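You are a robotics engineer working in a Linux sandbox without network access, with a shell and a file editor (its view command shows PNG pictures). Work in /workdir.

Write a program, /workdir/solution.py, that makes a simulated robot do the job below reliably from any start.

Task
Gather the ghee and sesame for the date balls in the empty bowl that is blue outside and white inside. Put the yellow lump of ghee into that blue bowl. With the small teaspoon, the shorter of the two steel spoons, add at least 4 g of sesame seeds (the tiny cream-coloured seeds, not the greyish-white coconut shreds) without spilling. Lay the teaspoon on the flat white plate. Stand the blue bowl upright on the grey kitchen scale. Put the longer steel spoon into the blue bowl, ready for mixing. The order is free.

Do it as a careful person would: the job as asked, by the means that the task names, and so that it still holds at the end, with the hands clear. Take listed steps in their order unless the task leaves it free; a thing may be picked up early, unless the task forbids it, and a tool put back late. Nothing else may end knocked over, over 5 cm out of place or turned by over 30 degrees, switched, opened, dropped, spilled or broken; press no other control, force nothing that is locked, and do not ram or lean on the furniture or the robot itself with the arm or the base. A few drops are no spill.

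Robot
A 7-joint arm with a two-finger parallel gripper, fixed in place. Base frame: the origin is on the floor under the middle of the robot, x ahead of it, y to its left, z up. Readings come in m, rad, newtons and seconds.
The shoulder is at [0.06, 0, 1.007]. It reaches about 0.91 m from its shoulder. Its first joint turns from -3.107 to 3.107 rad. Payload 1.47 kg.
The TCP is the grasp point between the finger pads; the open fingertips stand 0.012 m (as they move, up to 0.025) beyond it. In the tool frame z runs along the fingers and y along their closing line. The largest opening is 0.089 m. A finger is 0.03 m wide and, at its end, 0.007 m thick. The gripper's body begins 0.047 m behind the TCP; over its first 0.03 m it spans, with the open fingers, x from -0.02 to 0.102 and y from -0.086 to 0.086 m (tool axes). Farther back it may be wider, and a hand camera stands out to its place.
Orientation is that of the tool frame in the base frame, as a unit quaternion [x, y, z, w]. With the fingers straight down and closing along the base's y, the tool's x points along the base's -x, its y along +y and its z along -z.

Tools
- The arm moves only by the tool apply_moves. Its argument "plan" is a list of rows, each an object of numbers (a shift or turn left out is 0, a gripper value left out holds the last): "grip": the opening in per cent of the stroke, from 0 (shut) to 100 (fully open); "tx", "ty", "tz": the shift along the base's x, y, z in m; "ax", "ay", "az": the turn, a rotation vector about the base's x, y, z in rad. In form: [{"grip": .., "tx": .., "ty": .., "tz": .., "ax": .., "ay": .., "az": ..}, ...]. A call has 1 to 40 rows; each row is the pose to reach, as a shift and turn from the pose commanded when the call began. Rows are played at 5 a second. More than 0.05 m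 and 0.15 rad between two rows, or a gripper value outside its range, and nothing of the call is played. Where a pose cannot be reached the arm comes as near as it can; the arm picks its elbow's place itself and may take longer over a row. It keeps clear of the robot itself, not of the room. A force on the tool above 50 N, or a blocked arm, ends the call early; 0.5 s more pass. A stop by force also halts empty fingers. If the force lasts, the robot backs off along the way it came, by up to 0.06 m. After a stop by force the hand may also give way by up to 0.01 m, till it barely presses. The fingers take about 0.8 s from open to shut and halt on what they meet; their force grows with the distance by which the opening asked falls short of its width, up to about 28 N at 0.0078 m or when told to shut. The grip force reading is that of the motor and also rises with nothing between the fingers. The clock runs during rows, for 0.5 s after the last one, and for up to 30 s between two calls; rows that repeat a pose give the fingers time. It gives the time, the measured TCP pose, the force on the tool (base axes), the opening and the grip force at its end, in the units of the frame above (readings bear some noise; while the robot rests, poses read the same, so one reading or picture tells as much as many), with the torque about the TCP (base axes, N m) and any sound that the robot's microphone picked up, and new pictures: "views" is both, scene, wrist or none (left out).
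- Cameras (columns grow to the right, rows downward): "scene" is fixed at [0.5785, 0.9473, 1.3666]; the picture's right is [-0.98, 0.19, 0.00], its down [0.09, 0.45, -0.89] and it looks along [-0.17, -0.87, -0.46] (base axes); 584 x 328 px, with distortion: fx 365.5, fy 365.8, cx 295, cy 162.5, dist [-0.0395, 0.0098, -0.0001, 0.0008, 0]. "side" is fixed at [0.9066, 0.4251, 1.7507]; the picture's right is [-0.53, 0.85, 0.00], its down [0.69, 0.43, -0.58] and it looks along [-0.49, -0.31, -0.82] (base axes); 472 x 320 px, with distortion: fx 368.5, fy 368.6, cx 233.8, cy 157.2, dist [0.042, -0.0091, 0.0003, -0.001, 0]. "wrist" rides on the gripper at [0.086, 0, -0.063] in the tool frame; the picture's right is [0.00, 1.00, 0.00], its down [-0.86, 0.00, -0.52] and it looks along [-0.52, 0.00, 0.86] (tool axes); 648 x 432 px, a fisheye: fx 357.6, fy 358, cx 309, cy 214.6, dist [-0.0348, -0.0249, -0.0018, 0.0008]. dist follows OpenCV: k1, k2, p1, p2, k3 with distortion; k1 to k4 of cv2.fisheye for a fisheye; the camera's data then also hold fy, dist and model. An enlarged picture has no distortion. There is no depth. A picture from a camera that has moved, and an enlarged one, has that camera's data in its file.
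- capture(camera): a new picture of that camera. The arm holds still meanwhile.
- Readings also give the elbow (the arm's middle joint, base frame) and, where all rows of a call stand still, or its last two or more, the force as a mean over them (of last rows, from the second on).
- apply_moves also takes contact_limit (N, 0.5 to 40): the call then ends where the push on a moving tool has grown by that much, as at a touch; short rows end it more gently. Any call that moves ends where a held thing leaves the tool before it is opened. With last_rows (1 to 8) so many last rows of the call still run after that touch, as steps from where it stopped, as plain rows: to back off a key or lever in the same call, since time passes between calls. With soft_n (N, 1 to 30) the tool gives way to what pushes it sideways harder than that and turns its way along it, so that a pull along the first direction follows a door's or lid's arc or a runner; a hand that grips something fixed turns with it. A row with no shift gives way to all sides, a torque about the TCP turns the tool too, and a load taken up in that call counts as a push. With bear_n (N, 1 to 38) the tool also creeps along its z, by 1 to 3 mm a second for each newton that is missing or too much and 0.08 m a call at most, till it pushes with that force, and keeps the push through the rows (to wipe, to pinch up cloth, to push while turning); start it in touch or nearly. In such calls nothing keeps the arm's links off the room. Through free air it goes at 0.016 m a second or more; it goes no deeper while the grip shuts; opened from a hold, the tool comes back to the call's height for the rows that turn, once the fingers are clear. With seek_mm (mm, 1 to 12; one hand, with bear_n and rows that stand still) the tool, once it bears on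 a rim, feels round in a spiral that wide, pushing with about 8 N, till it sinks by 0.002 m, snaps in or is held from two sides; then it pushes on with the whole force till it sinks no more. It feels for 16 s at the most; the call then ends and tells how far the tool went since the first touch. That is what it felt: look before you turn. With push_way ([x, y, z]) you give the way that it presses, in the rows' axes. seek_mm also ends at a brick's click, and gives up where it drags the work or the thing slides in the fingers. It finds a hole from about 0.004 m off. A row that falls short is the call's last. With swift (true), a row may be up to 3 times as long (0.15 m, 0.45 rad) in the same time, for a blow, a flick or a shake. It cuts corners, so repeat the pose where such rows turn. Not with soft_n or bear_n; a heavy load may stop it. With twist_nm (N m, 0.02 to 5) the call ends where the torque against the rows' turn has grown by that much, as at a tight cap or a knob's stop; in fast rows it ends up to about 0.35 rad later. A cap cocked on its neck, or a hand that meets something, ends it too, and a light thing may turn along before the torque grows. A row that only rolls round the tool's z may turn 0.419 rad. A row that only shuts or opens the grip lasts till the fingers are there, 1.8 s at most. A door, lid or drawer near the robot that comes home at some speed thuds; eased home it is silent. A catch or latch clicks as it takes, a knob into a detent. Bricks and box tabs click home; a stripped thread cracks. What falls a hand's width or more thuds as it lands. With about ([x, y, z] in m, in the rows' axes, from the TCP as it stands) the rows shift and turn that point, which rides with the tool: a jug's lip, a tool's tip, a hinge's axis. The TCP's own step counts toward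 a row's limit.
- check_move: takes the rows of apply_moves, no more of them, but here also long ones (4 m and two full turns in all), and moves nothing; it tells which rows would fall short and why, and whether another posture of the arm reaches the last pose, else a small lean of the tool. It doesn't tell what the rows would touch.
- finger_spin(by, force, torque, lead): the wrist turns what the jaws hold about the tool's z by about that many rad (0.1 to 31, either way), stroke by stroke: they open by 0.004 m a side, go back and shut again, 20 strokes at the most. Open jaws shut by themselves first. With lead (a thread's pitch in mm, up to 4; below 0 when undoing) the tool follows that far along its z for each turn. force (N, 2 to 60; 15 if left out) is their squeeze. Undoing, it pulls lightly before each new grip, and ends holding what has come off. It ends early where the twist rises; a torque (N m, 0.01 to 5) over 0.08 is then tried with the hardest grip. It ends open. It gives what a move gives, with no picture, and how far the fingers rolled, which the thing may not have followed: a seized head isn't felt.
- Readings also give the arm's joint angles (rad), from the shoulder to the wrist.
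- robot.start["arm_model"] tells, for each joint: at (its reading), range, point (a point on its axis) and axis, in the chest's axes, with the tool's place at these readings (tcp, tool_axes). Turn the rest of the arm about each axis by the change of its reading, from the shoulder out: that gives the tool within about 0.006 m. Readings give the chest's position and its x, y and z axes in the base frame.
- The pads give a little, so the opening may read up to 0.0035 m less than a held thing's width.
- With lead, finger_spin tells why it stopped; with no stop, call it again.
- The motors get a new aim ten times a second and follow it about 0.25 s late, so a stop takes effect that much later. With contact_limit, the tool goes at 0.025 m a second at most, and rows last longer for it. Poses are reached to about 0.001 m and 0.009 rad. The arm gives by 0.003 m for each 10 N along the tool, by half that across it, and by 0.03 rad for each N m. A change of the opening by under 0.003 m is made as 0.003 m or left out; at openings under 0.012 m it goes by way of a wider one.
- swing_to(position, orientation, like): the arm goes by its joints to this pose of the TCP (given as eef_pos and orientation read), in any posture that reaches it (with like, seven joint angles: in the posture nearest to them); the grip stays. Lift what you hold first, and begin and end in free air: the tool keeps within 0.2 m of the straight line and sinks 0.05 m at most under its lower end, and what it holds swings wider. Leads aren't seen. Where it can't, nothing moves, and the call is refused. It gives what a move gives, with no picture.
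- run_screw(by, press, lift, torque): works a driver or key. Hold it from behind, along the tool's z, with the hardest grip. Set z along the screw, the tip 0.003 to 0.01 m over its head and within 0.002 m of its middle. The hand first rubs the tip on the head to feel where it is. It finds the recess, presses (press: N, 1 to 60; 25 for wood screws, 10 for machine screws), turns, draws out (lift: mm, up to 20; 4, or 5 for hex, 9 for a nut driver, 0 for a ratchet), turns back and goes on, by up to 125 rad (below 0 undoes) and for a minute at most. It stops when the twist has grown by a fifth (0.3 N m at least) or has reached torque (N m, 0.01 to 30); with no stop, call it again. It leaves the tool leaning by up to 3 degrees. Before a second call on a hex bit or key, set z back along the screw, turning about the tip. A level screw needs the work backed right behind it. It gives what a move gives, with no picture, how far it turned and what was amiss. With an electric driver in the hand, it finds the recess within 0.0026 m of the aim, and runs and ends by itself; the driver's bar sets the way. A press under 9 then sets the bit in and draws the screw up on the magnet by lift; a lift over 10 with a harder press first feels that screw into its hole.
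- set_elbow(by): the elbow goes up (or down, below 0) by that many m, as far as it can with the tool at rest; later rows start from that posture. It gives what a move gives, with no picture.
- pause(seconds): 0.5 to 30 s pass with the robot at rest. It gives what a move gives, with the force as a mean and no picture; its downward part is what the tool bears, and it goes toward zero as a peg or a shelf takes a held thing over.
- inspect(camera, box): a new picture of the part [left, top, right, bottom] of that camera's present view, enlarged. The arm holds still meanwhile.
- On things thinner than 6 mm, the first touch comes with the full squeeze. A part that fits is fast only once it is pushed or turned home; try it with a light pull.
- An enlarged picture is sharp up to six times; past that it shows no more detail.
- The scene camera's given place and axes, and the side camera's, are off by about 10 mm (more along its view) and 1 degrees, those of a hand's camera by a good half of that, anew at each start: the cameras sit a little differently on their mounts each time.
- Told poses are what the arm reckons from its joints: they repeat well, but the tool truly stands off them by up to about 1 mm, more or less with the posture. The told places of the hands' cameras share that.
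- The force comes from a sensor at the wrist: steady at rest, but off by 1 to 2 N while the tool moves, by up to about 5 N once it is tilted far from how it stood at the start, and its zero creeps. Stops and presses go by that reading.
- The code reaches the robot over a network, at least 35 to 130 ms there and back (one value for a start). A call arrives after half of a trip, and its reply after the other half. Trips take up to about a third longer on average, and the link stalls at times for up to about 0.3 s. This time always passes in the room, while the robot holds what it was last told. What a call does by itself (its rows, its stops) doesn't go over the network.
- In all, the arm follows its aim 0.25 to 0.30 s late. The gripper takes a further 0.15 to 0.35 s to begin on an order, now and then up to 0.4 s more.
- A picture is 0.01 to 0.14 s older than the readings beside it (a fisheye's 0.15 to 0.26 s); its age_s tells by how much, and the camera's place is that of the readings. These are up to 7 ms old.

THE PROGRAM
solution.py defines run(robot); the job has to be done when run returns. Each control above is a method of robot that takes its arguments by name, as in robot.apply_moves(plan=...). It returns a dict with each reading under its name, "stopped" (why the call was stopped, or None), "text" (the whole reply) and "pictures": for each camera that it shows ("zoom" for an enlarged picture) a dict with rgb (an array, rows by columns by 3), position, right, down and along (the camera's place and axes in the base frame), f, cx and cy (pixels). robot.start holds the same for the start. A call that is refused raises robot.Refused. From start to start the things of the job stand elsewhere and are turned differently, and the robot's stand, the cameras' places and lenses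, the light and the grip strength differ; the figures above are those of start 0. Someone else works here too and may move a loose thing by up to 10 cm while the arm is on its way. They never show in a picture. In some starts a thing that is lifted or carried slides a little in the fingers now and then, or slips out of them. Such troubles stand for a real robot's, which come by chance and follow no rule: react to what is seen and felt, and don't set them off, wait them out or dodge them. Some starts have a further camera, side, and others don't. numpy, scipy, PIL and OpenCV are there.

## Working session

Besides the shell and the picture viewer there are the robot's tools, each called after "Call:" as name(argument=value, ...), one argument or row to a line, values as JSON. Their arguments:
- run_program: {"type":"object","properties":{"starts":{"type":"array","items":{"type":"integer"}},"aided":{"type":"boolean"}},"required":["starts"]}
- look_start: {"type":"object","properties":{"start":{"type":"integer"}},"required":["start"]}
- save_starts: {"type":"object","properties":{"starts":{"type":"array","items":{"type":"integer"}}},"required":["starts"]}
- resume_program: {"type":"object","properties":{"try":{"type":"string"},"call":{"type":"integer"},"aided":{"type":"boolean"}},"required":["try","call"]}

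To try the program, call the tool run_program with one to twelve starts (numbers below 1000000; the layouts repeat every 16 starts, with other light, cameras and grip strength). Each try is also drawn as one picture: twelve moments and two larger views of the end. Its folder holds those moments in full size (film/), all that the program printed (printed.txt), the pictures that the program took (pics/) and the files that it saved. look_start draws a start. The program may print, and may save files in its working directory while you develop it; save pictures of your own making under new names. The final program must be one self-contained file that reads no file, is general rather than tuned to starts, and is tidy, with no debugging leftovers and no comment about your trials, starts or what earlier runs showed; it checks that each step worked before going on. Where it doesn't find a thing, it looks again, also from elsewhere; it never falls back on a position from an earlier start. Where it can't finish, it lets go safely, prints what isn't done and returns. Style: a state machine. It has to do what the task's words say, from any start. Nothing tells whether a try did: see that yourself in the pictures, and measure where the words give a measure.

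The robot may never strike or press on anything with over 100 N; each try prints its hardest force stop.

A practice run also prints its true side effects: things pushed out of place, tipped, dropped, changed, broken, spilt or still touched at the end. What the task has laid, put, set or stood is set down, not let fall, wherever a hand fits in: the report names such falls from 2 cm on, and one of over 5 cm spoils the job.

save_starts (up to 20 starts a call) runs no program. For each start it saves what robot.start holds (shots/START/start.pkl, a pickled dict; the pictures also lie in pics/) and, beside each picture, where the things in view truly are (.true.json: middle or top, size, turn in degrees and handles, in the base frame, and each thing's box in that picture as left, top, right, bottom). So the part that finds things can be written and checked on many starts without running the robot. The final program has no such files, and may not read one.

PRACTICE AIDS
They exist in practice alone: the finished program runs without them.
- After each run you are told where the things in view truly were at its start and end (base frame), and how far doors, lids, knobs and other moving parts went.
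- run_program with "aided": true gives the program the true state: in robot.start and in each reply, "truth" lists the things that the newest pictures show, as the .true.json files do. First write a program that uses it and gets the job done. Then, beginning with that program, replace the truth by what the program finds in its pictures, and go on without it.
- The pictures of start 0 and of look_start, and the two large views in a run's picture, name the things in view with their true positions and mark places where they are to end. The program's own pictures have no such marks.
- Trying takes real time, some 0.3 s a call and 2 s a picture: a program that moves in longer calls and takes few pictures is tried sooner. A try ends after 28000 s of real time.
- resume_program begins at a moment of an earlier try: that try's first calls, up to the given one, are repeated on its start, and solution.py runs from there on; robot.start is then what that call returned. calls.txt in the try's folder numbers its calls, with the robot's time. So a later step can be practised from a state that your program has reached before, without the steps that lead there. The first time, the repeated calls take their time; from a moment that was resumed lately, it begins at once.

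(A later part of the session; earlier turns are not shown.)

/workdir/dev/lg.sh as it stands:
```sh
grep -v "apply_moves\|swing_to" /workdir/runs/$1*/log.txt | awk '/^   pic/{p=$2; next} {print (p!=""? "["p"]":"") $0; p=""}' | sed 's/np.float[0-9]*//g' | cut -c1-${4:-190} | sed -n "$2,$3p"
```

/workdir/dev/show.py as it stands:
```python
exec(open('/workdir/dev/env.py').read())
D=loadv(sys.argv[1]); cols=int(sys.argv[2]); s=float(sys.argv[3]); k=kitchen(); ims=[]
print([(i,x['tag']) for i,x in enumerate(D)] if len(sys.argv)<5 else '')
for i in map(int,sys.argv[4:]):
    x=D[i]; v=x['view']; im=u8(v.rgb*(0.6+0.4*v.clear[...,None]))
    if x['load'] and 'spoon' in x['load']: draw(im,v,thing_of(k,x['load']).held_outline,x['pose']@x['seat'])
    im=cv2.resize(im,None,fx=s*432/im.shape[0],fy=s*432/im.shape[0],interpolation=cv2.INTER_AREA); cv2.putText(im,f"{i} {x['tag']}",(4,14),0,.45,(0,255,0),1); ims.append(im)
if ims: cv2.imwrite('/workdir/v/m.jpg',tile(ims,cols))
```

Call:
run_program(
  starts=[105,109,114,110,113,106],
  aided=true,
)

```text
start 105: the program ran to its end; ended at 872 s after 471 calls; force stops 0; side effects: spilled 5 ml or g; rolling plate was pushed out of place; something was spilt; teaspoon was let fall 4 cm into its place; picture: runs/016_start105/film.png
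truly, at the start (base frame, m): ghee lump middle [0.319, 0.318, 0.919]; cereal bowl middle [0.41, 0.106, 0.934], turned 28.0 degrees; teaspoon middle [0.534, 0.453, 0.907], turned -140.0 degrees; sesame bowl middle [0.688, 0.213, 0.925], turned -45.0 degrees; side plate middle [0.318, 0.318, 0.91], turned -45.0 degrees; kitchen scale pan top [0.425, 0.597, 0.918], turned -41.0 degrees; spoon middle [0.677, 0.021, 0.909], turned -76.0 degrees
truly, at the end (base frame, m): ghee lump middle [0.436, 0.609, 0.94]; cereal bowl middle [0.424, 0.596, 0.952], turned 70.0 degrees; teaspoon middle [0.337, 0.308, 0.921], turned -74.0 degrees; sesame bowl middle [0.688, 0.212, 0.925], turned -49.0 degrees; side plate middle [0.261, 0.346, 0.91], turned -49.0 degrees; kitchen scale pan top [0.425, 0.597, 0.918], turned -41.0 degrees; spoon middle [0.447, 0.634, 0.976], turned -122.0 degrees; kitchen scale middle [0.413, 0.584, 0.909], turned -41.0 degrees; kitchen scale tare button middle [0.399, 0.483, 0.919], slid to -0.0 (shut 0.0, open 0.002); grinder lid middle [0.657, 0.785, 1.093], turned -45.0 degrees; pulse key middle [0.594, 0.722, 0.931], slid to -0.0 (shut 0.0, open 0.002); grinder jug middle [0.673, 0.77, 1.029], turned -45.0 degrees; pistachio bowl middle [0.631, 0.413, 0.925], turned -45.0 degrees; walnut piece middle [0.575, 0.319, 0.932], turned -18.0 degrees; walnut piece middle [0.614, 0.34, 0.931], turned -46.0 degrees; walnut piece middle [0.603, 0.328, 0.927], turned -45.0 degrees
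truly, parts that move: kitchen scale tare button slides from 0 (shut) to 2 (open) mm: -0 at the start, -0 to -0 on the way, -0 at the end; pulse key slides from 0 (shut) to 2 (open) mm: -0 at the start, -0 to -0 on the way, -0 at the end; top left island unit drawer slides from 0 (shut) to 475 (open) mm: 0 at the start, 0 to 0 on the way, 0 at the end
Trouble in take_teaspoon: the fingers missed the teaspoon
Trouble in lay_teaspoon: stopped in row 1: the held thing left the tool; the commanded pose is now the measured one
Trouble in scoop: the teaspoon came up empty
Trouble in scoop: the teaspoon came up empty
Trouble in scoop: the teaspoon came up empty
Trouble in take_teaspoon: the teaspoon does not show between the fingers
Trouble in take_teaspoon: stopped in row 6: the held thing left the tool; the commanded pose is now the measured one
Trouble in scoop: the teaspoon came up empty
Trouble in lay_teaspoon: the teaspoon met something before it was down
Trouble in scoop: the teaspoon came up empty
Trouble in scoop: the teaspoon came up empty
Trouble in take_teaspoon: the teaspoon was not where it had been seen
Trouble in take_teaspoon: the teaspoon does not show between the fingers
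Trouble in recover: stopped in row 7: the held thing left the tool; the commanded pose is now the measured one
Trouble in take_teaspoon: the fingers met something on their way down
Trouble in take_teaspoon: the fingers met something on their way down
Trouble in take_teaspoon: the fingers met something on their way down
Trouble in take_teaspoon: the fingers met something on their way down
Trouble in take_teaspoon: the fingers met something on their way down
Trouble in take_teaspoon: the fingers met something on their way down
Not done: the sesame in the blue bowl; the teaspoon on the plate
tries [1, 8, 8, 1, 1] scoops 9 seeds 2.3 [0.46, 0.42, 0.47, 0.34, 0.22, 0.16, 0.17, 0.3, 0.22] t 872.0

start 109: the program ran to its end; ended at 357 s after 180 calls; force stops 0; side effects: none; picture: runs/016_start109/film.png
truly, at the start (base frame, m): ghee lump middle [0.319, 0.318, 0.919]; cereal bowl middle [0.431, 0.082, 0.934], turned 142.0 degrees; teaspoon middle [0.535, 0.461, 0.907], turned -124.0 degrees; sesame bowl middle [0.688, 0.213, 0.925], turned -45.0 degrees; side plate middle [0.318, 0.318, 0.91], turned -45.0 degrees; kitchen scale pan top [0.425, 0.597, 0.918], turned -41.0 degrees; spoon middle [0.674, -0.129, 0.909], turned 144.0 degrees; walnut half middle [0.597, 0.271, 0.93], turned -54.0 degrees; walnut piece middle [0.617, 0.262, 0.927], turned -21.0 degrees; walnut half middle [0.596, 0.29, 0.933], turned -46.0 degrees; walnut piece middle [0.579, 0.303, 0.929], turned -42.0 degrees; walnut half middle [0.62, 0.281, 0.932], turned -54.0 degrees; walnut piece middle [0.575, 0.319, 0.932], turned -19.0 degrees; walnut piece middle [0.592, 0.318, 0.927], turned -20.0 degrees; walnut piece middle [0.646, 0.28, 0.935], turned -64.0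 degrees; walnut piece middle [0.641, 0.288, 0.935], turned -31.0 degrees
truly, at the end (base frame, m): ghee lump middle [0.434, 0.609, 0.94]; cereal bowl middle [0.423, 0.596, 0.952], turned -172.0 degrees; teaspoon middle [0.318, 0.318, 0.913], turned 143.0 degrees; sesame bowl middle [0.688, 0.213, 0.925], turned -45.0 degrees; side plate middle [0.318, 0.318, 0.91], turned -45.0 degrees; kitchen scale pan top [0.425, 0.597, 0.918], turned -41.0 degrees; spoon middle [0.445, 0.633, 0.975], turned -123.0 degrees; kitchen scale middle [0.413, 0.584, 0.909], turned -41.0 degrees; kitchen scale tare button middle [0.399, 0.483, 0.919], slid to -0.0 (shut 0.0, open 0.002); grinder lid middle [0.657, 0.785, 1.093], turned -45.0 degrees; pulse key middle [0.594, 0.722, 0.931], slid to -0.0 (shut 0.0, open 0.002); grinder jug middle [0.673, 0.77, 1.029], turned -45.0 degrees; pistachio bowl middle [0.631, 0.413, 0.925], turned -45.0 degrees; walnut piece middle [0.575, 0.319, 0.932], turned -19.0 degrees; walnut piece middle [0.614, 0.34, 0.931], turned -45.0 degrees; walnut piece middle [0.603, 0.328, 0.927], turned -46.0 degrees
truly, parts that move: kitchen scale tare button slides from 0 (shut) to 2 (open) mm: -0 at the start, -0 to -0 on the way, -0 at the end; top left island unit drawer slides from 0 (shut) to 475 (open) mm: 0 at the start, 0 to 0 on the way, 0 at the end; pulse key slides from 0 (shut) to 2 (open) mm: -0 at the start, -0 to -0 on the way, -0 at the end; hob power key slides from 0 (shut) to 2 (open) mm: -0 at the start, -0 to -0 on the way, -0 at the end; right island unit drawer slides from 0 (shut) to 475 (open) mm: 0 at the start, 0 to 0 on the way, 0 at the end
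The job is done.
tries [1, 2, 1, 1] scoops 4 seeds 6.1 [0.64, 0.67, 0.7, 0.48] t 357.4

start 114: the program ran to its end; ended at 602 s after 343 calls; force stops 0; side effects: pistachio bowl was pushed out of place; picture: runs/016_start114/film.png
truly, at the start (base frame, m): ghee lump middle [0.319, 0.318, 0.919]; cereal bowl middle [0.407, 0.13, 0.934], turned -127.0 degrees; teaspoon middle [0.502, 0.484, 0.907], turned -124.0 degrees; sesame bowl middle [0.688, 0.213, 0.925], turned -45.0 degrees; side plate middle [0.318, 0.318, 0.91], turned -45.0 degrees; kitchen scale pan top [0.425, 0.597, 0.918], turned -41.0 degrees; spoon middle [0.549, -0.012, 0.909], turned -128.0 degrees
truly, at the end (base frame, m): ghee lump middle [0.436, 0.607, 0.94]; cereal bowl middle [0.424, 0.595, 0.952], turned -90.0 degrees; teaspoon middle [0.321, 0.319, 0.913], turned 144.0 degrees; sesame bowl middle [0.688, 0.213, 0.925], turned -45.0 degrees; side plate middle [0.318, 0.318, 0.91], turned -45.0 degrees; kitchen scale pan top [0.425, 0.597, 0.918], turned -41.0 degrees; spoon middle [0.447, 0.631, 0.975], turned -124.0 degrees; kitchen scale middle [0.413, 0.584, 0.909], turned -41.0 degrees; kitchen scale tare button middle [0.399, 0.483, 0.919], slid to -0.0 (shut 0.0, open 0.002); grinder lid middle [0.657, 0.785, 1.093], turned -45.0 degrees; pulse key middle [0.594, 0.722, 0.931], slid to -0.0 (shut 0.0, open 0.002); pistachio bowl middle [0.629, 0.4, 0.932], turned -33.0 degrees; grinder jug middle [0.673, 0.77, 1.029], turned -45.0 degrees; walnut piece middle [0.574, 0.317, 0.932], turned -17.0 degrees; walnut piece middle [0.613, 0.339, 0.931], turned -44.0 degrees; walnut piece middle [0.602, 0.326, 0.927], turned -44.0 degrees
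truly, parts that move: kitchen scale tare button slides from 0 (shut) to 2 (open) mm: -0 at the start, -0 to -0 on the way, -0 at the end; pulse key slides from 0 (shut) to 2 (open) mm: -0 at the start, -0 to -0 on the way, -0 at the end
Trouble in take_teaspoon: the fingers missed the teaspoon
Trouble in take_teaspoon: the teaspoon was not where it had been seen
Trouble in scoop: stopped in row 5: the held thing left the tool; the commanded pose is now the measured one
Trouble in scoop: the teaspoon came up empty
Trouble in scoop: there is no way for the teaspoon
Trouble in take_teaspoon: the teaspoon does not show between the fingers
Trouble in take_teaspoon: the teaspoon does not show between the fingers
Trouble in take_teaspoon: the teaspoon does not show between the fingers
Trouble in put_long_spoon: the place is out of reach
Trouble in put_long_spoon: the place is out of reach
Trouble in put_long_spoon: the place is out of reach
Not done: the sesame in the blue bowl
tries [1, 8, 1, 2, 2] scoops 2 seeds 0.6 [0.39, 0.28] t 601.6

start 110: the program ran to its end; ended at 931 s after 610 calls; force stops 0; side effects: none; picture: runs/016_start110/film.png
truly, at the start (base frame, m): ghee lump middle [0.248, 0.318, 0.919]; cereal bowl middle [0.383, 0.137, 0.934], turned -135.0 degrees; teaspoon middle [0.503, 0.493, 0.907], turned 46.0 degrees; sesame bowl middle [0.617, 0.213, 0.925], turned -45.0 degrees; side plate middle [0.247, 0.318, 0.91], turned -45.0 degrees; kitchen scale pan top [0.355, 0.597, 0.918], turned -41.0 degrees; spoon middle [0.595, -0.061, 0.909], turned 146.0 degrees; walnut half middle [0.527, 0.271, 0.93], turned -54.0 degrees; walnut half middle [0.525, 0.29, 0.933], turned -46.0 degrees; walnut piece middle [0.508,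 0.303, 0.929], turned -42.0 degrees; walnut half middle [0.549, 0.281, 0.932], turned -54.0 degrees; walnut piece middle [0.504, 0.319, 0.932], turned -19.0 degrees; walnut piece middle [0.521, 0.318, 0.927], turned -20.0 degrees; walnut bowl middle [0.54, 0.3, 0.925], turned -45.0 degrees; walnut piece middle [0.542, 0.305, 0.929], turned -52.0 degrees
truly, at the end (base frame, m): ghee lump middle [0.361, 0.613, 0.94]; cereal bowl middle [0.355, 0.597, 0.952], turned -71.0 degrees; teaspoon middle [0.631, 0.17, 0.947], turned 107.0 degrees; sesame bowl middle [0.617, 0.213, 0.925], turned -45.0 degrees; side plate middle [0.247, 0.318, 0.91], turned -45.0 degrees; kitchen scale pan top [0.355, 0.597, 0.918], turned -41.0 degrees; spoon middle [0.373, 0.636, 0.975], turned -116.0 degrees; kitchen scale middle [0.343, 0.584, 0.909], turned -41.0 degrees; kitchen scale tare button middle [0.328, 0.483, 0.919], slid to -0.0 (shut 0.0, open 0.002); grinder lid middle [0.587, 0.785, 1.093], turned -45.0 degrees; pulse key middle [0.524, 0.722, 0.931], slid to -0.0 (shut 0.0, open 0.002); grinder jug middle [0.602, 0.77, 1.029], turned -45.0 degrees; pistachio bowl middle [0.561, 0.413, 0.925], turned -45.0 degrees; walnut piece middle [0.504, 0.319, 0.932], turned -19.0 degrees; walnut piece middle [0.544, 0.34, 0.931], turned -45.0 degrees; walnut piece middle [0.532, 0.328, 0.927], turned -46.0 degrees
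truly, parts that move: kitchen scale tare button slides from 0 (shut) to 2 (open) mm: -0 at the start, -0 to -0 on the way, -0 at the end; hob power key slides from 0 (shut) to 2 (open) mm: -0 at the start, -0 to -0 on the way, -0 at the end; pulse key slides from 0 (shut) to 2 (open) mm: -0 at the start, -0 to -0 on the way, -0 at the end
Trouble in take_teaspoon: the fingers missed the teaspoon
Trouble in scoop: stopped in row 16: the held thing left the tool; the commanded pose is now the measured one
Trouble in recover: the teaspoon is nowhere to be seen
Trouble in take_teaspoon: the teaspoon is nowhere to be seen
Trouble in take_teaspoon: the teaspoon is nowhere to be seen
Trouble in take_teaspoon: the teaspoon is nowhere to be seen
Trouble in take_teaspoon: the teaspoon is nowhere to be seen
Trouble in take_teaspoon: the teaspoon is nowhere to be seen
Trouble in take_teaspoon: the teaspoon is nowhere to be seen
Trouble in take_teaspoon: the teaspoon is nowhere to be seen
Trouble in take_teaspoon: the teaspoon is nowhere to be seen
Trouble in take_teaspoon: the teaspoon is nowhere to be seen
Trouble in take_teaspoon: the teaspoon is nowhere to be seen
Trouble in take_teaspoon: the teaspoon is nowhere to be seen
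Trouble in take_teaspoon: the teaspoon is nowhere to be seen
Trouble in take_teaspoon: the teaspoon is nowhere to be seen
Trouble in take_teaspoon: the teaspoon is nowhere to be seen
Not done: the sesame in the blue bowl; the teaspoon on the plate
tries [1, 8, 8, 1, 1] scoops 1 seeds 0.0 None t 931.0

start 113: the program ran to its end; ended at 371 s after 195 calls; force stops 0; side effects: none; picture: runs/016_start113/film.png
truly, at the start (base frame, m): ghee lump middle [0.319, 0.318, 0.919]; cereal bowl middle [0.477, 0.097, 0.934], turned 140.0 degrees; teaspoon middle [0.522, 0.478, 0.907], turned -138.0 degrees; sesame bowl middle [0.688, 0.213, 0.925], turned -45.0 degrees; side plate middle [0.318, 0.318, 0.91], turned -45.0 degrees; kitchen scale pan top [0.425, 0.597, 0.918], turned -41.0 degrees; spoon middle [0.723, -0.074, 0.909], turned 33.0 degrees; walnut half middle [0.597, 0.271, 0.93], turned -54.0 degrees; walnut piece middle [0.579, 0.303, 0.929], turned -42.0 degrees; walnut half middle [0.596, 0.29, 0.933], turned -46.0 degrees; walnut piece middle [0.575, 0.319, 0.932], turned -19.0 degrees
truly, at the end (base frame, m): ghee lump middle [0.439, 0.609, 0.941]; cereal bowl middle [0.426, 0.596, 0.952], turned -176.0 degrees; teaspoon middle [0.318, 0.319, 0.913], turned -42.0 degrees; sesame bowl middle [0.688, 0.213, 0.925], turned -45.0 degrees; side plate middle [0.318, 0.318, 0.91], turned -45.0 degrees; kitchen scale pan top [0.425, 0.597, 0.918], turned -41.0 degrees; spoon middle [0.431, 0.64, 0.975], turned -99.0 degrees; kitchen scale middle [0.413, 0.584, 0.909], turned -41.0 degrees; kitchen scale tare button middle [0.399, 0.483, 0.919], slid to -0.0 (shut 0.0, open 0.002); grinder lid middle [0.657, 0.785, 1.093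], turned -45.0 degrees; pulse key middle [0.594, 0.722, 0.931], slid to -0.0 (shut 0.0, open 0.002); grinder jug middle [0.673, 0.77, 1.029], turned -45.0 degrees; pistachio bowl middle [0.631, 0.413, 0.925], turned -45.0 degrees; walnut piece middle [0.575, 0.319, 0.932], turned -19.0 degrees; walnut piece middle [0.614, 0.34, 0.931], turned -45.0 degrees; walnut piece middle [0.603, 0.328, 0.927], turned -46.0 degrees
truly, parts that move: kitchen scale tare button slides from 0 (shut) to 2 (open) mm: -0 at the start, -0 to -0 on the way, -0 at the end; pulse key slides from 0 (shut) to 2 (open) mm: -0 at the start, -0 to -0 on the way, -0 at the end; hob minus key slides from 0 (shut) to 2 (open) mm: -0 at the start, -0 to -0 on the way, -0 at the end; hob plus key slides from 0 (shut) to 2 (open) mm: -0 at the start, -0 to -0 on the way, -0 at the end; hob power key slides from 0 (shut) to 2 (open) mm: -0 at the start, -0 to -0 on the way, -0 at the end
The job is done.
tries [1, 2, 1, 1] scoops 3 seeds 6.5 [0.87, 0.75, 0.71] t 371.3

start 106: the program ran to its end; ended at 341 s after 164 calls; force stops 0; side effects: none; picture: runs/016_start106/film.png
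truly, at the start (base frame, m): ghee lump middle [0.284, 0.283, 0.919]; cereal bowl middle [0.496, 0.089, 0.934], turned 49.0 degrees; teaspoon middle [0.518, 0.482, 0.907], turned 38.0 degrees; sesame bowl middle [0.653, 0.178, 0.925], turned -45.0 degrees; side plate middle [0.283, 0.283, 0.91], turned -45.0 degrees; kitchen scale pan top [0.39, 0.562, 0.918], turned -41.0 degrees; spoon middle [0.673, -0.028, 0.909], turned 157.0 degrees; kitchen scale tare button middle [0.363, 0.447, 0.919], slid to -0.0 (shut 0.0, open 0.002); walnut piece middle [0.539, 0.284, 0.932], turned -19.0 degrees; walnut piece middle [0.544, 0.268, 0.929], turned -42.0 degrees; walnut half middle [0.561, 0.255, 0.933], turned -46.0 degrees; walnut piece middle [0.557, 0.282, 0.927], turned -20.0 degrees; walnut half middle [0.562, 0.236, 0.93], turned -54.0 degrees; walnut piece middle [0.578, 0.27, 0.929], turned -52.0 degrees; walnut piece middle [0.583, 0.291, 0.934], turned -48.0 degrees; walnut piece middle [0.579, 0.305, 0.931], turned -45.0 degrees
truly, at the end (base frame, m): ghee lump middle [0.401, 0.571, 0.939]; cereal bowl middle [0.389, 0.561, 0.952], turned 97.0 degrees; teaspoon middle [0.283, 0.283, 0.913], turned 143.0 degrees; sesame bowl middle [0.653, 0.178, 0.925], turned -45.0 degrees; side plate middle [0.283, 0.283, 0.91], turned -45.0 degrees; kitchen scale pan top [0.39, 0.562, 0.918], turned -41.0 degrees; spoon middle [0.41, 0.598, 0.975], turned -121.0 degrees; kitchen scale middle [0.378, 0.548, 0.909], turned -41.0 degrees; kitchen scale tare button middle [0.363, 0.447, 0.919], slid to -0.0 (shut 0.0, open 0.002); grinder lid middle [0.622, 0.75, 1.093], turned -45.0 degrees; pulse key middle [0.559, 0.687, 0.931], slid to -0.0 (shut 0.0, open 0.002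); grinder jug middle [0.637, 0.735, 1.029], turned -45.0 degrees; pistachio bowl middle [0.596, 0.378, 0.925], turned -45.0 degrees; walnut piece middle [0.539, 0.284, 0.932], turned -19.0 degrees; walnut piece middle [0.579, 0.305, 0.931], turned -45.0 degrees; walnut piece middle [0.568, 0.292, 0.927], turned -46.0 degrees
truly, parts that move: kitchen scale tare button slides from 0 (shut) to 2 (open) mm: -0 at the start, -0 to -0 on the way, -0 at the end; pulse key slides from 0 (shut) to 2 (open) mm: -0 at the start, -0 to -0 on the way, -0 at the end
The job is done.
tries [1, 1, 1, 1] scoops 5 seeds 6.2 [0.82, 0.55, 0.63, 0.4, 0.55] t 340.5
```

```bash
cd /workdir; for s in 105 114 110; do echo == $s; bash dev/lg.sh 016_start$s 1 400 175 | awk '/^take_teaspoon/{f=1} f' | grep -v "sight plate\|sight sesame" | head -36; done
```

```text
== 105
take_teaspoon 79.1
[10]   sight teaspoon (0.75, [0.535, 0.454, 0.9]) err [0.001, 0.001, 0.0] yaw -139/-140.0 tilt 0/0
TROUBLE the fingers missed the teaspoon
recover 94.3
take_teaspoon 97.7
[11]   sight teaspoon (0.72, [0.54, 0.505, 0.9]) err [0.001, -0.0, -0.0] yaw -144/-143.0 tilt 14/18
[12]   sight teaspoon (0.67, [0.54, 0.506, 0.9]) err [0.001, 0.001, -0.0] yaw -144/-143.0 tilt 14/18
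[13]   track True 0.8 moved [0.001, -0.0, 0.0] [0.0, -0.004, 0.017] angles [3.106, 0.155, 0.126] err [0.001, 0.0, -0.0] yaw -143/-143.0 tilt 14/16
lay_teaspoon 118.8
[14]   track True 0.63 moved [-0.0, -0.001, -0.0] [0.0, 0.033, -0.013] angles [3.12, 0.123, 0.125] err [0.003, -0.004, 0.039] yaw 142/146.0 tilt 2/13
TROUBLE stopped in row 1: the held thing left the tool; the commanded pose is now the measured one
recover 123.9
[15]   sight teaspoon (0.69, [0.317, 0.323, 0.905]) err [0.001, 0.0, -0.001] yaw 146/146.0 tilt 14/18
take_teaspoon 133.8
[16]   sight teaspoon (0.67, [0.317, 0.322, 0.905]) err [0.001, -0.001, -0.001] yaw 146/146.0 tilt 14/18
[17]   track True 0.68 moved [-0.0, -0.0, 0.0] [0.0, -0.041, 0.019] angles [-0.002, 0.099, -0.126] err [0.0, -0.001, -0.001] yaw 146/147.0 tilt 15/15
scoop 149.5
[18]   track True 0.51 moved [0.0, -0.001, 0.0] [0.0, 0.023, -0.004] angles [0.002, 0.122, -0.126] err [0.001, -0.001, -0.001] yaw 104/105.0 tilt 2/1
[19]   covered 0.46 0.83
pour 163.9
[20]   sight blue bowl (0.76, [0.411, 0.107, 0.9]) err [0.001, -0.0, 0.0] yaw 0/28.0 tilt 0/0
   covered 0.45 0.82
[21]   covered 0.19 0.0
scoop 178.5
[22]   track True 0.46 moved [0.0, 0.0, -0.0] [0.0, 0.004, -0.024] angles [0.026, 0.126, -0.126] err [-0.0, -0.001, -0.001] yaw 103/104.0 tilt 4/6
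[23]   covered 0.42 0.69
pour 192.5
[24]   sight blue bowl (0.75, [0.412, 0.106, 0.9]) err [0.002, -0.001, 0.0] yaw 0/28.0 tilt 0/0
   covered 0.48 0.91
[25]   covered 0.16 0.0
scoop 207.3
[26]   track True 0.45 moved [-0.0, -0.001, -0.0] [0.0, 0.049, 0.001] angles [0.026, 0.175, -0.127] err [0.001, -0.001, -0.001] yaw 105/105.0 tilt 1/5
[27]   covered 0.47 0.89
pour 221.0
[28]   sight blue bowl (0.74, [0.412, 0.106, 0.9]) err [0.002, -0.001, 0.0] yaw 0/28.0 tilt 0/0
   covered 0.45 0.82
== 114
take_teaspoon 83.1
[10]   sight teaspoon (0.77, [0.502, 0.484, 0.9]) err [-0.0, -0.0, 0.0] yaw -124/-124.0 tilt 0/0
TROUBLE the fingers missed the teaspoon
recover 96.5
take_teaspoon 100.1
[11]   sight teaspoon (0.73, [0.552, 0.421, 0.9]) err [-0.001, 0.0, -0.0] yaw -163/-164.0 tilt 14/18
[12]   sight teaspoon None 
[13]   sight teaspoon None 
[14]   sight teaspoon (0.51, [0.551, 0.422, 0.9]) err [-0.001, 0.0, 0.0] yaw -165/-164.0 tilt 0/18
[15]   sight teaspoon None 
[16]   sight teaspoon None 
[17]   sight teaspoon (0.53, [0.553, 0.423, 0.9]) err [0.001, 0.001, 0.0] yaw -165/-164.0 tilt 0/18
[18]   sight teaspoon None 
[19]   sight teaspoon None 
[20]   sight teaspoon (0.54, [0.553, 0.423, 0.9]) err [0.001, 0.001, 0.0] yaw -165/-164.0 tilt 0/18
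TROUBLE the teaspoon was not where it had been seen
recover 146.1
take_teaspoon 149.3
[21]   sight teaspoon None 
[22]   sight teaspoon None 
[23]   sight teaspoon (0.53, [0.554, 0.423, 0.9]) err [0.002, 0.001, 0.0] yaw -165/-164.0 tilt 0/18
[24]   sight teaspoon (0.69, [0.555, 0.419, 0.9]) err [0.002, -0.001, -0.0] yaw -164/-164.0 tilt 14/18
[25]   track True 0.44 moved [-0.003, -0.002, 0.002] [-0.001, 0.091, 0.029] angles [-0.032, 0.09, -0.124] err [0.004, 0.003, -0.0] yaw -161/-164.0 tilt 15/10
lay_teaspoon 177.7
[26]   track True 0.73 moved [0.0, -0.001, 0.005] [0.001, -0.024, 0.041] angles [-0.073, 0.066, -0.126] err [0.005, -0.002, 0.005] yaw 145/142.0 tilt 1/8
   sight teaspoon (0.56, [0.315, 0.319, 0.905]) err [-0.001, -0.0, -0.001] yaw 139/138.0 tilt 0/0
take_teaspoon 196.1
[28]   sight teaspoon (0.64, [0.317, 0.317, 0.905]) err [0.001, -0.002, -0.001] yaw 138/138.0 tilt 0/0
[29]   track True 0.49 moved [0.001, 0.002, 0.0] [0.0, 0.011, -0.008] angles [0.007, 0.159, 0.0] err [0.0, -0.002, -0.002] yaw 138/138.0 tilt 1/2
scoop 211.5
TROUBLE stopped in row 5: the held thing left the tool; the commanded pose is now the measured one
recover 213.4
[30]   sight teaspoon (0.58, [0.328, 0.311, 0.905]) err [0.0, 0.0, -0.003] yaw 141/141.0 tilt 0/12
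take_teaspoon 223.5
[31]   sight teaspoon (0.6, [0.328, 0.308, 0.905]) err [0.001, -0.002, -0.003] yaw 141/141.0 tilt 14/12
[32]   track True 0.6 moved [-0.001, 0.001, -0.0] [0.0, -0.07, 0.004] angles [0.012, 0.072, -0.128] err [0.002, -0.003, -0.003] yaw 141/141.0 tilt 15/12
== 110
take_teaspoon 81.7
[10]   sight teaspoon (0.66, [0.503, 0.492, 0.9]) err [-0.0, -0.001, 0.0] yaw 47/46.0 tilt 0/0
TROUBLE the fingers missed the teaspoon
recover 95.6
take_teaspoon 99.2
[11]   sight teaspoon (0.62, [0.505, 0.494, 0.9]) err [0.001, 0.001, -0.0] yaw 54/54.0 tilt 14/13
[12]   track True 0.56 moved [-0.002, 0.0, 0.0] [-0.0, -0.036, -0.021] angles [0.021, 0.108, 0.004] err [-0.001, -0.0, 0.0] yaw 54/54.0 tilt 15/13
scoop 115.4
[13]   track True 0.52 moved [0.0, -0.001, 0.0] [0.0, 0.044, 0.003] angles [0.019, 0.152, 0.003] err [0.001, -0.0, -0.0] yaw 107/108.0 tilt 1/1
TROUBLE stopped in row 16: the held thing left the tool; the commanded pose is now the measured one
recover 128.7
[14]   sight teaspoon None 
[15]   sight teaspoon None 
[16]   sight teaspoon None 
[26]TROUBLE the teaspoon is nowhere to be seen
recover 192.1
take_teaspoon 195.5
[36]TROUBLE the teaspoon is nowhere to be seen
recover 237.4
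take_teaspoon 240.8
[46]TROUBLE the teaspoon is nowhere to be seen
recover 281.9
take_teaspoon 285.4
[56]TROUBLE the teaspoon is nowhere to be seen
recover 328.9
take_teaspoon 333.2
[66]TROUBLE the teaspoon is nowhere to be seen
recover 375.2
take_teaspoon 378.7
[76]TROUBLE the teaspoon is nowhere to be seen
recover 423.7
take_teaspoon 427.1
[86]TROUBLE the teaspoon is nowhere to be seen
recover 471.1
take_teaspoon 474.6
[96]TROUBLE the teaspoon is nowhere to be seen
```

```bash
cd /workdir; for s in 105 114 110 109 113 106; do echo == $s; awk '/^take_teaspoon/{f=1} f' runs/016_start$s/log.txt | sed -n 5,11p | cut -c1-150; done; tail -n +40 runs/016_start114/calls.txt | head -14 | cut -c1-250
```

```text
== 105
   sight teaspoon (0.75, [0.535, 0.454, 0.9]) err [0.001, 0.001, 0.0] yaw -139/-140.0 tilt 0/0
   apply_moves 2 t 87.6 p [0.514, 0.451, 1.003] F [0.3, 0.0, -0.1] gap 0.022 gf 0.0 q7 0.211 q3 0.023 
   apply_moves 4 t 89.0 p [0.519, 0.452, 0.99] F [0.1, 0.1, -0.1] gap 0.022 gf 0.1 q7 0.202 q3 0.023 
   apply_moves 16 t 92.9 p [0.538, 0.459, 0.93] F [0.6, 0.0, 0.6] gap 0.022 gf 0.1 q7 0.202 q3 0.019 stopped in row 16: the force on the tool changed 
   apply_moves 2 t 94.3 p [0.538, 0.459, 0.93] F [0.3, -0.1, 0.1] gap 0.0 gf 20.2 q7 0.202 q3 0.019 
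TROUBLE the fingers missed the teaspoon
recover 94.3
== 114
   sight teaspoon (0.77, [0.502, 0.484, 0.9]) err [-0.0, -0.0, 0.0] yaw -124/-124.0 tilt 0/0
   apply_moves 2 t 89.9 p [0.502, 0.483, 1.004] F [-0.4, 0.2, 0.4] gap 0.0221 gf 0.1 q7 -0.169 q3 0.038 
   apply_moves 4 t 91.3 p [0.502, 0.484, 0.989] F [-0.4, -0.2, 0.5] gap 0.0221 gf 0.1 q7 -0.155 q3 0.037 
   apply_moves 16 t 95.1 p [0.507, 0.492, 0.926] F [-0.2, 0.1, 2.4] gap 0.0221 gf 0.1 q7 -0.152 q3 0.042 
   apply_moves 2 t 96.5 p [0.507, 0.492, 0.926] F [-1.2, -0.5, 3.6] gap 0.0 gf 22.5 q7 -0.152 q3 0.042 
TROUBLE the fingers missed the teaspoon
recover 96.5
== 110
   sight teaspoon (0.66, [0.503, 0.492, 0.9]) err [-0.0, -0.001, 0.0] yaw 47/46.0 tilt 0/0
   apply_moves 2 t 88.9 p [0.466, 0.489, 1.005] F [-0.2, -0.9, -0.1] gap 0.022 gf 0.0 q7 0.213 q3 0.026 
   apply_moves 4 t 90.2 p [0.471, 0.489, 0.99] F [-0.1, -0.5, 0.1] gap 0.022 gf 0.0 q7 0.234 q3 0.021 
   apply_moves 15 t 94.0 p [0.488, 0.484, 0.93] F [0.0, -0.5, 0.7] gap 0.022 gf 0.0 q7 0.246 q3 0.012 stopped in row 15: the force on the tool changed
   apply_moves 2 t 95.6 p [0.487, 0.484, 0.932] F [-0.7, -0.5, 2.9] gap 0.0 gf 22.5 q7 0.248 q3 0.014 
TROUBLE the fingers missed the teaspoon
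recover 95.6
== 109
   sight teaspoon (0.7, [0.534, 0.461, 0.9]) err [-0.001, -0.0, 0.0] yaw -124/-124.0 tilt 0/0
   apply_moves 2 t 86.8 p [0.523, 0.466, 1.004] F [0.3, 0.1, -0.3] gap 0.0216 gf 0.0 q7 -0.136 q3 0.058 
   apply_moves 4 t 88.2 p [0.526, 0.466, 0.991] F [0.0, 0.3, 0.1] gap 0.0216 gf 0.1 q7 -0.127 q3 0.054 
   apply_moves 16 t 92.3 p [0.537, 0.47, 0.929] F [-0.1, 0.2, 0.7] gap 0.0216 gf 0.1 q7 -0.133 q3 0.007 stopped in row 16: the force on the tool chang
   apply_moves 2 t 93.7 p [0.537, 0.47, 0.929] F [0.3, 0.6, 0.3] gap 0.0067 gf 27.8 q7 -0.133 q3 0.007 
   apply_moves 6 t 95.7 p [0.537, 0.469, 0.957] F [0.3, 0.2, -0.5] gap 0.0067 gf 27.6 q7 -0.136 q3 0.007 
   pic 11 capture
== 113
   sight teaspoon (0.76, [0.523, 0.478, 0.9]) err [0.001, 0.0, 0.0] yaw -138/-138.0 tilt 0/0
   apply_moves 2 t 89.0 p [0.528, 0.467, 1.005] F [-0.2, -0.2, -0.5] gap 0.022 gf 0.0 q7 -0.003 q3 -0.007 
   apply_moves 4 t 90.5 p [0.522, 0.479, 0.99] F [-0.3, -0.1, -0.5] gap 0.022 gf 0.0 q7 0.058 q3 -0.038 
   apply_moves 16 t 94.6 p [0.53, 0.484, 0.927] F [-0.5, -0.4, 0.2] gap 0.022 gf 0.1 q7 0.058 q3 -0.031 stopped in row 16: the force on the tool chang
   apply_moves 2 t 96.3 p [0.53, 0.484, 0.927] F [-0.4, -0.3, -0.3] gap 0.0072 gf 28.0 q7 0.058 q3 -0.031 
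   apply_moves 6 t 98.1 p [0.53, 0.484, 0.955] F [-0.3, 0.0, -0.8] gap 0.0072 gf 28.0 q7 0.059 q3 -0.03 
   pic 11 capture
== 106
   sight teaspoon (0.76, [0.518, 0.481, 0.9]) err [0.0, -0.001, 0.0] yaw 38/38.0 tilt 0/0
   apply_moves 2 t 89.7 p [0.498, 0.464, 1.004] F [-0.2, -0.1, 0.2] gap 0.0224 gf 0.1 q7 0.168 q3 0.042 
   apply_moves 4 t 91.2 p [0.499, 0.467, 0.989] F [-0.2, -0.2, 0.2] gap 0.0224 gf 0.0 q7 0.192 q3 0.038 
   apply_moves 15 t 95.3 p [0.507, 0.472, 0.927] F [0.0, -0.4, 1.1] gap 0.0224 gf 0.2 q7 0.195 q3 0.04 stopped in row 15: the force on the tool change
   apply_moves 2 t 97.4 p [0.507, 0.472, 0.927] F [-0.1, 0.3, 0.1] gap 0.0076 gf 27.8 q7 0.188 q3 0.042 
   apply_moves 6 t 99.2 p [0.507, 0.472, 0.955] F [-0.1, 0.0, 0.0] gap 0.0076 gf 27.7 q7 0.187 q3 0.045 
   pic 11 capture
40 70.1 s capture
41 72.3 s apply_moves
42 75.0 s apply_moves
43 76.4 s apply_moves
44 78.4 s apply_moves
45 80.0 s apply_moves
46 81.7 s swing_to
47 83.1 s apply_moves
48 83.1 s capture
49 86.0 s swing_to
50 87.8 s apply_moves
51 87.8 s capture
52 89.9 s apply_moves
53 91.3 s apply_moves
```

```bash
cd /workdir; awk '/^scoop/{f=1} f' runs/016_start105/log.txt | sed -n 1,14p | cut -c1-170;  awk '/^scoop/{f=1} f' runs/015_start108/log.txt | sed -n 1,12p | cut -c1-170; python dev/show.py 016_start105 4 0.58 14 18 19 20 21 23 27 31
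```

```text
scoop 149.5
   apply_moves 22 t 154.9 p [0.701, 0.153, 0.988] F [0.1, 0.2, -0.3] gap 0.0077 gf 25.6 q7 -1.768 q3 -0.269 
   pic 18 capture
   track True 0.51 moved [0.0, -0.001, 0.0] [0.0, 0.023, -0.004] angles [0.002, 0.122, -0.126] err [0.001, -0.001, -0.001] yaw 104/105.0 tilt 2/1
   sight sesame (2.0, [0.688, 0.213, 0.9]) err [0.0, 0.0, 0.0] yaw 0/-45.0 tilt 0/0
   apply_moves 13 t 158.3 p [0.704, 0.146, 1.016] F [0.4, -0.1, -0.7] gap 0.0077 gf 25.7 q7 -1.459 q3 -0.483 
   apply_moves 25 t 163.9 p [0.701, 0.153, 0.988] F [0.2, 0.2, -0.5] gap 0.0077 gf 25.8 q7 -1.78 q3 -0.239 
   pic 19 capture
   covered 0.46 0.83
pour 163.9
   apply_moves 31 t 170.8 p [0.415, 0.037, 1.011] F [0.3, 0.1, -0.4] gap 0.0077 gf 26.0 q7 -1.792 q3 -0.298 
   pic 20 capture
   sight blue bowl (0.76, [0.411, 0.107, 0.9]) err [0.001, -0.0, 0.0] yaw 0/28.0 tilt 0/0
   covered 0.45 0.82
scoop 109.8
   apply_moves 24 t 115.7 p [0.672, 0.196, 0.987] F [0.2, 0.1, -0.2] gap 0.0077 gf 27.8 q7 1.566 q3 -0.307 
   pic 14 capture
   track True 0.49 moved [0.001, 0.0, -0.0] [0.0, 0.02, -0.004] angles [0.018, 0.095, 0.006] err [0.0, 0.001, -0.0] yaw -74/-73.0 tilt 3/1
   sight sesame (1.0, [0.688, 0.143, 0.9]) err [-0.0, -0.0, 0.0] yaw 0/-45.0 tilt 0/0
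   apply_moves 13 t 119.1 p [0.668, 0.208, 1.014] F [0.1, -0.3, -0.6] gap 0.0077 gf 27.5 q7 1.307 q3 -0.073 
   apply_moves 25 t 124.7 p [0.67, 0.199, 0.987] F [0.3, 0.0, -0.3] gap 0.0077 gf 27.9 q7 1.576 q3 -0.304 
   pic 15 capture
   covered 0.86 2.97
pour 124.7
   apply_moves 28 t 130.9 p [0.414, 0.124, 1.01] F [0.4, 0.1, -0.2] gap 0.0077 gf 27.4 q7 1.836 q3 -0.267 
   pic 16 capture
```

View /workdir/v/m.jpg

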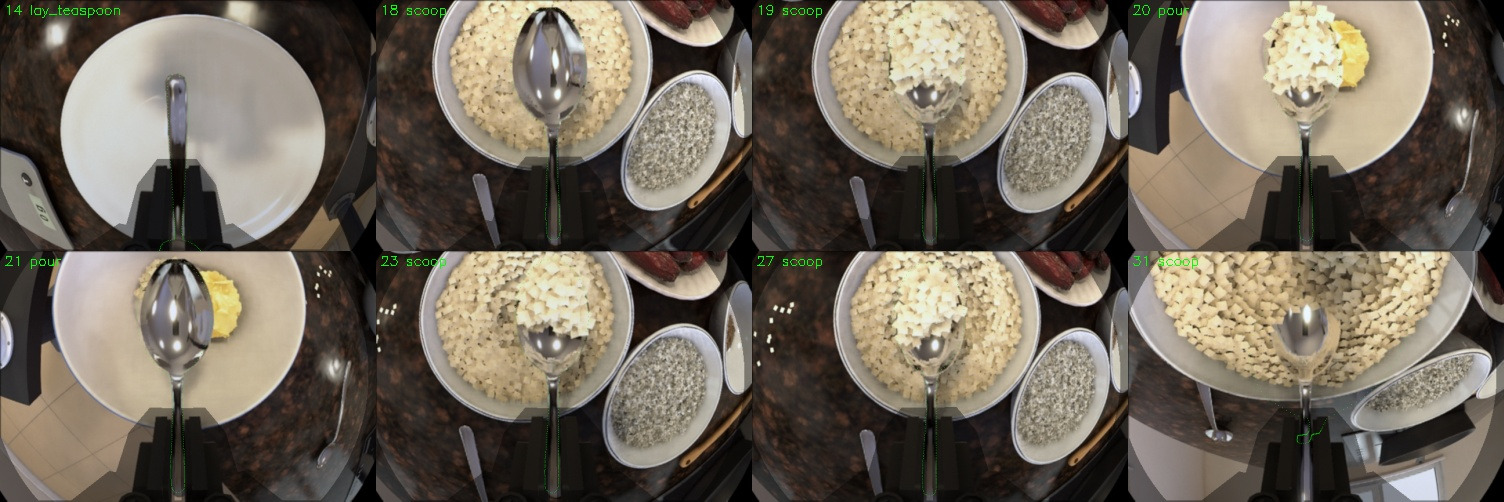

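```bash
cd /workdir; awk '/^take_teaspoon 99/{f=1} f' runs/016_start110/log.txt | sed -n 5,22p | cut -c1-150; bash dev/lg.sh 016_start114 1 400 150 | awk '/^take_teaspoon 223/{f=1} f' | grep -v "sight plate" | sed -n 4,30p; python dev/show.py 016_start110 4 0.58 12 13 14 15; cp v/m.jpg v/m1.jpg; python dev/show.py 016_start114 4 0.58 12 33 34 35 36 37 38 39; python -c "
import cv2,numpy as np
cv2.imwrite('v/m.jpg',np.vstack([cv2.imread('v/m1.jpg'),cv2.imread('v/m.jpg')]))"
```

```text
   pic 11 capture
   sight teaspoon (0.62, [0.505, 0.494, 0.9]) err [0.001, 0.001, -0.0] yaw 54/54.0 tilt 14/13
   apply_moves 2 t 106.6 p [0.456, 0.477, 1.004] F [-0.2, -0.6, -0.1] gap 0.0223 gf 0.1 q7 0.295 q3 0.042 
   apply_moves 5 t 108.2 p [0.472, 0.487, 0.991] F [0.1, -0.4, -0.1] gap 0.0223 gf 0.1 q7 0.098 q3 0.068 
   apply_moves 16 t 112.1 p [0.49, 0.485, 0.93] F [-0.2, -0.4, 0.3] gap 0.0223 gf 0.0 q7 0.115 q3 0.056 stopped in row 16: the force on the tool chang
   apply_moves 2 t 113.6 p [0.49, 0.485, 0.93] F [0.3, -0.6, 0.0] gap 0.0076 gf 28.0 q7 0.115 q3 0.056 
   apply_moves 6 t 115.4 p [0.49, 0.486, 0.958] F [0.0, -0.6, -0.5] gap 0.0076 gf 27.8 q7 0.098 q3 0.063 
   pic 12 capture
   track True 0.56 moved [-0.002, 0.0, 0.0] [-0.0, -0.036, -0.021] angles [0.021, 0.108, 0.004] err [-0.001, -0.0, 0.0] yaw 54/54.0 tilt 15/13
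scoop 115.4
   apply_moves 26 t 121.7 p [0.635, 0.156, 0.988] F [0.4, -0.2, 0.0] gap 0.0076 gf 28.1 q7 -1.775 q3 -0.154 
   pic 13 capture
   track True 0.52 moved [0.0, -0.001, 0.0] [0.0, 0.044, 0.003] angles [0.019, 0.152, 0.003] err [0.001, -0.0, -0.0] yaw 107/108.0 tilt 1/1
   sight sesame (2.0, [0.618, 0.214, 0.9]) err [0.001, 0.001, 0.0] yaw 0/-45.0 tilt 0/0
   apply_moves 13 t 125.1 p [0.639, 0.148, 1.017] F [0.1, -0.8, -0.2] gap 0.0076 gf 28.1 q7 -1.405 q3 -0.326 
   apply_moves 25 t 128.7 p [0.631, 0.172, 0.982] F [0.0, -0.5, -0.4] gap 0.0 gf 20.7 q7 -1.522 q3 -0.234 stopped in row 16: the held thing left the t
TROUBLE stopped in row 16: the held thing left the tool; the commanded pose is now the measured one
recover 128.7
scoop 239.0
[33]   track True 0.53 moved [0.0, 0.001, 0.0] [-0.0, 0.013, -0.024] angles [0.036, 0.085, -0.129] err [0.0, -0.004, -0.002] yaw 104/104.0 tilt 3/4
   sight sesame (2.0, [0.687, 0.21, 0.9]) err [-0.001, -0.003, 0.0] yaw 0/-45.0 tilt 0/0
[34]   covered 0.39 0.59
pour 253.3
[35]   sight blue bowl (0.48, [0.407, 0.128, 0.9]) err [0.0, -0.002, 0.0] yaw 0/-127.0 tilt 0/0
   covered 0.38 0.58
[36]   covered 0.03 0.0
scoop 267.9
[37]   track True 0.39 moved [-0.001, 0.0, 0.0] [0.0, 0.016, -0.01] angles [0.046, 0.101, -0.129] err [-0.001, -0.004, -0.002] yaw 104/104.0 tilt 3/7
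   sight sesame (2.0, [0.688, 0.21, 0.9]) err [-0.0, -0.003, 0.0] yaw 0/-45.0 tilt 0/0
[38]   covered 0.28 0.0
TROUBLE the teaspoon came up empty
recover 281.5
scoop 283.4
[39]   track True 0.48 moved [0.012, -0.0, 0.009] [-0.012, -0.65, 0.032] angles [0.02, -0.549, -0.096] err [-0.003, 0.004, 0.015] yaw 107/105.0 tilt 4
   sight sesame (2.0, [0.689, 0.211, 0.9]) err [0.001, -0.002, 0.0] yaw 0/-45.0 tilt 0/0
[40]   track True 0.61 moved [-0.031, 0.0, -0.007] [-0.001, -0.2, 0.015] angles [0.009, -0.748, -0.09] err [0.007, -0.018, -0.001] yaw 117/115.0 tilt 
   sight sesame (2.0, [0.689, 0.208, 0.9]) err [0.001, -0.005, 0.0] yaw 0/-45.0 tilt 0/0
TROUBLE there is no way for the teaspoon
recover 288.0
take_teaspoon 303.0
[41]   sight teaspoon (0.48, [0.336, 0.302, 0.905]) err [0.005, -0.006, -0.004] yaw 142/144.0 tilt 0/19
[42]   track False 0.02 moved [0.0, 0.0, 0.0] [0.0, -0.0, -0.0] angles [-0.001, 0.151, -0.001] err [0.006, -0.004, -0.004] yaw 142/144.0 tilt 0/19
TROUBLE the teaspoon does not show between the fingers
recover 318.2
take_teaspoon 330.6
```

View /workdir/v/m.jpg

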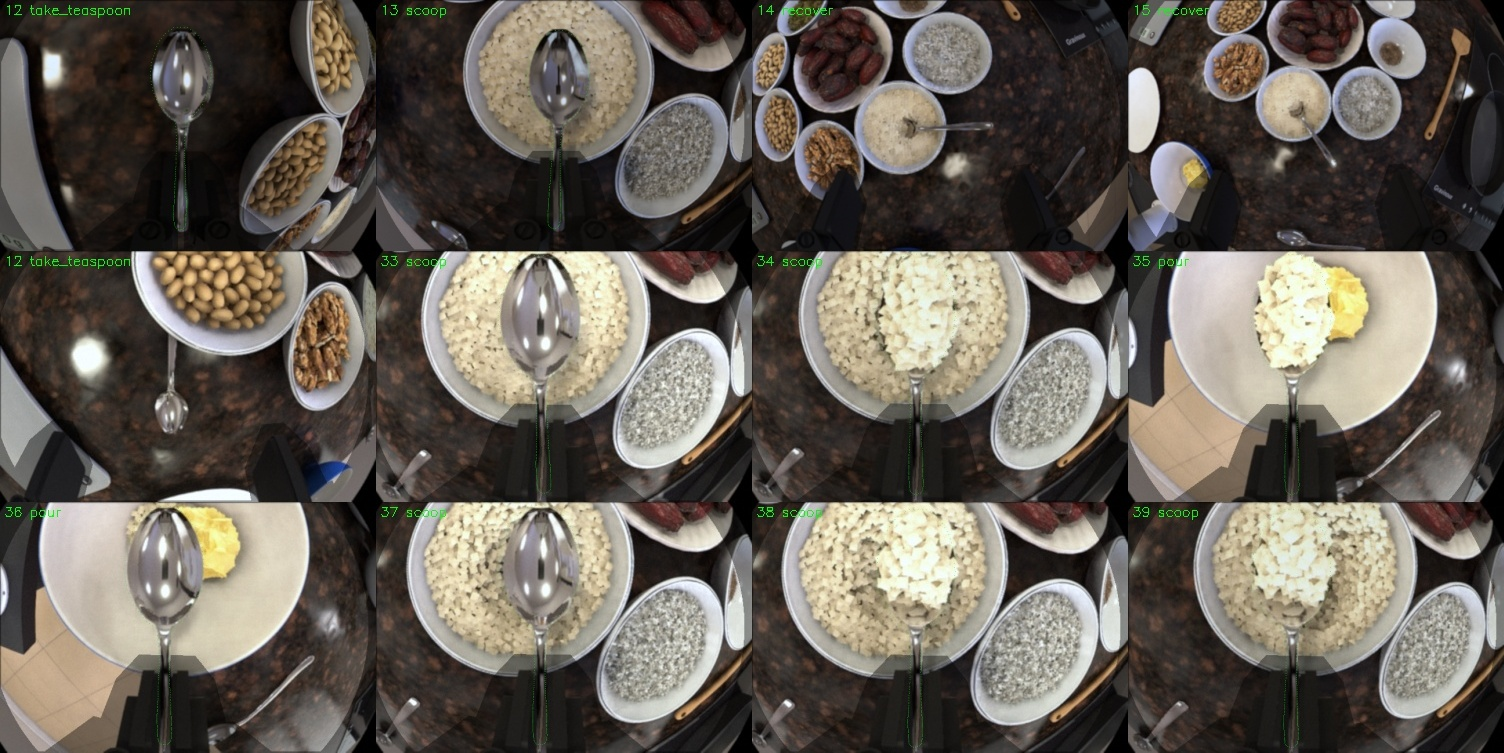

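```bash
cd /workdir; for f in runs/01[3456]*/log.txt; do awk -v f=${f:5:12} '/^[a-z_]+ [0-9.]+$/{st=$1} /track/{tr=$0} /apply_moves/ && /left the/{print f, st, "t",$4, "p",$6,$7,$8; getline; want=1} want && /sight/ && !/None/{print "      ->", substr($0,1,130); want=0}' $f; done | sed 's/np.float[0-9]*//g' | cut -c1-150
```

```text
014_start114 recover t 180.4 p [0.309, 0.335, 1.022]
      ->    sight teaspoon (0.51, [0.311, 0.338, 0.905]) err [-0.001, 0.002, -0.004] yaw -96/-96.0 tilt 0/14
014_start114 put_long_spoon t 658.8 p [0.507, 0.101, 0.976]
      ->    sight long spoon (0.58, [0.529, 0.066, 0.9]) err [0.0, 0.002, 0.0] yaw -130/-129.0 tilt 0/17
014_start20/ put_ghee t 53.6 p [0.297, 0.338, 1.013]
      ->    sight blue bowl (0.79, [0.444, 0.153, 0.9]) err [-0.001, -0.001, 0.0] yaw 0/151.0 tilt 0/0
015_start105 put_ghee t 51.6 p [0.426, 0.11, 1.012]
      ->    sight teaspoon (0.77, [0.536, 0.452, 0.9]) err [0.002, -0.001, 0.0] yaw -139/-140.0 tilt 0/0
015_start105 put_long_spoon t 340.9 p [0.512, 0.273, 1.002]
      ->    sight long spoon (0.69, [0.539, 0.248, 0.9]) err [0.001, -0.0, -0.0] yaw -72/-72.0 tilt 14/14
016_start105 lay_teaspoon t 123.9 p [0.325, 0.31, 0.974]
      ->    sight teaspoon (0.69, [0.317, 0.323, 0.905]) err [0.001, 0.0, -0.001] yaw 146/146.0 tilt 14/18
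016_start105 take_teaspoon t 378.0 p [0.342, 0.31, 0.966]
      ->    sight teaspoon (0.56, [0.324, 0.318, 0.905]) err [0.002, 0.001, -0.002] yaw 145/146.0 tilt 14/18
016_start105 recover t 653.9 p [0.325, 0.283, 0.984]
      ->    sight teaspoon (0.64, [0.311, 0.3, 0.9]) err [-0.002, 0.003, -0.014] yaw -54/-55.0 tilt 0/15
016_start110 scoop t 128.7 p [0.631, 0.172, 0.982]
      ->    sight blue bowl (0.8, [0.385, 0.138, 0.9]) err [0.001, -0.0, 0.0] yaw 0/-135.0 tilt 0/0
016_start114 scoop t 213.4 p [0.367, 0.286, 0.988]
      ->    sight teaspoon (0.58, [0.328, 0.311, 0.905]) err [0.0, 0.0, -0.003] yaw 141/141.0 tilt 0/12
```

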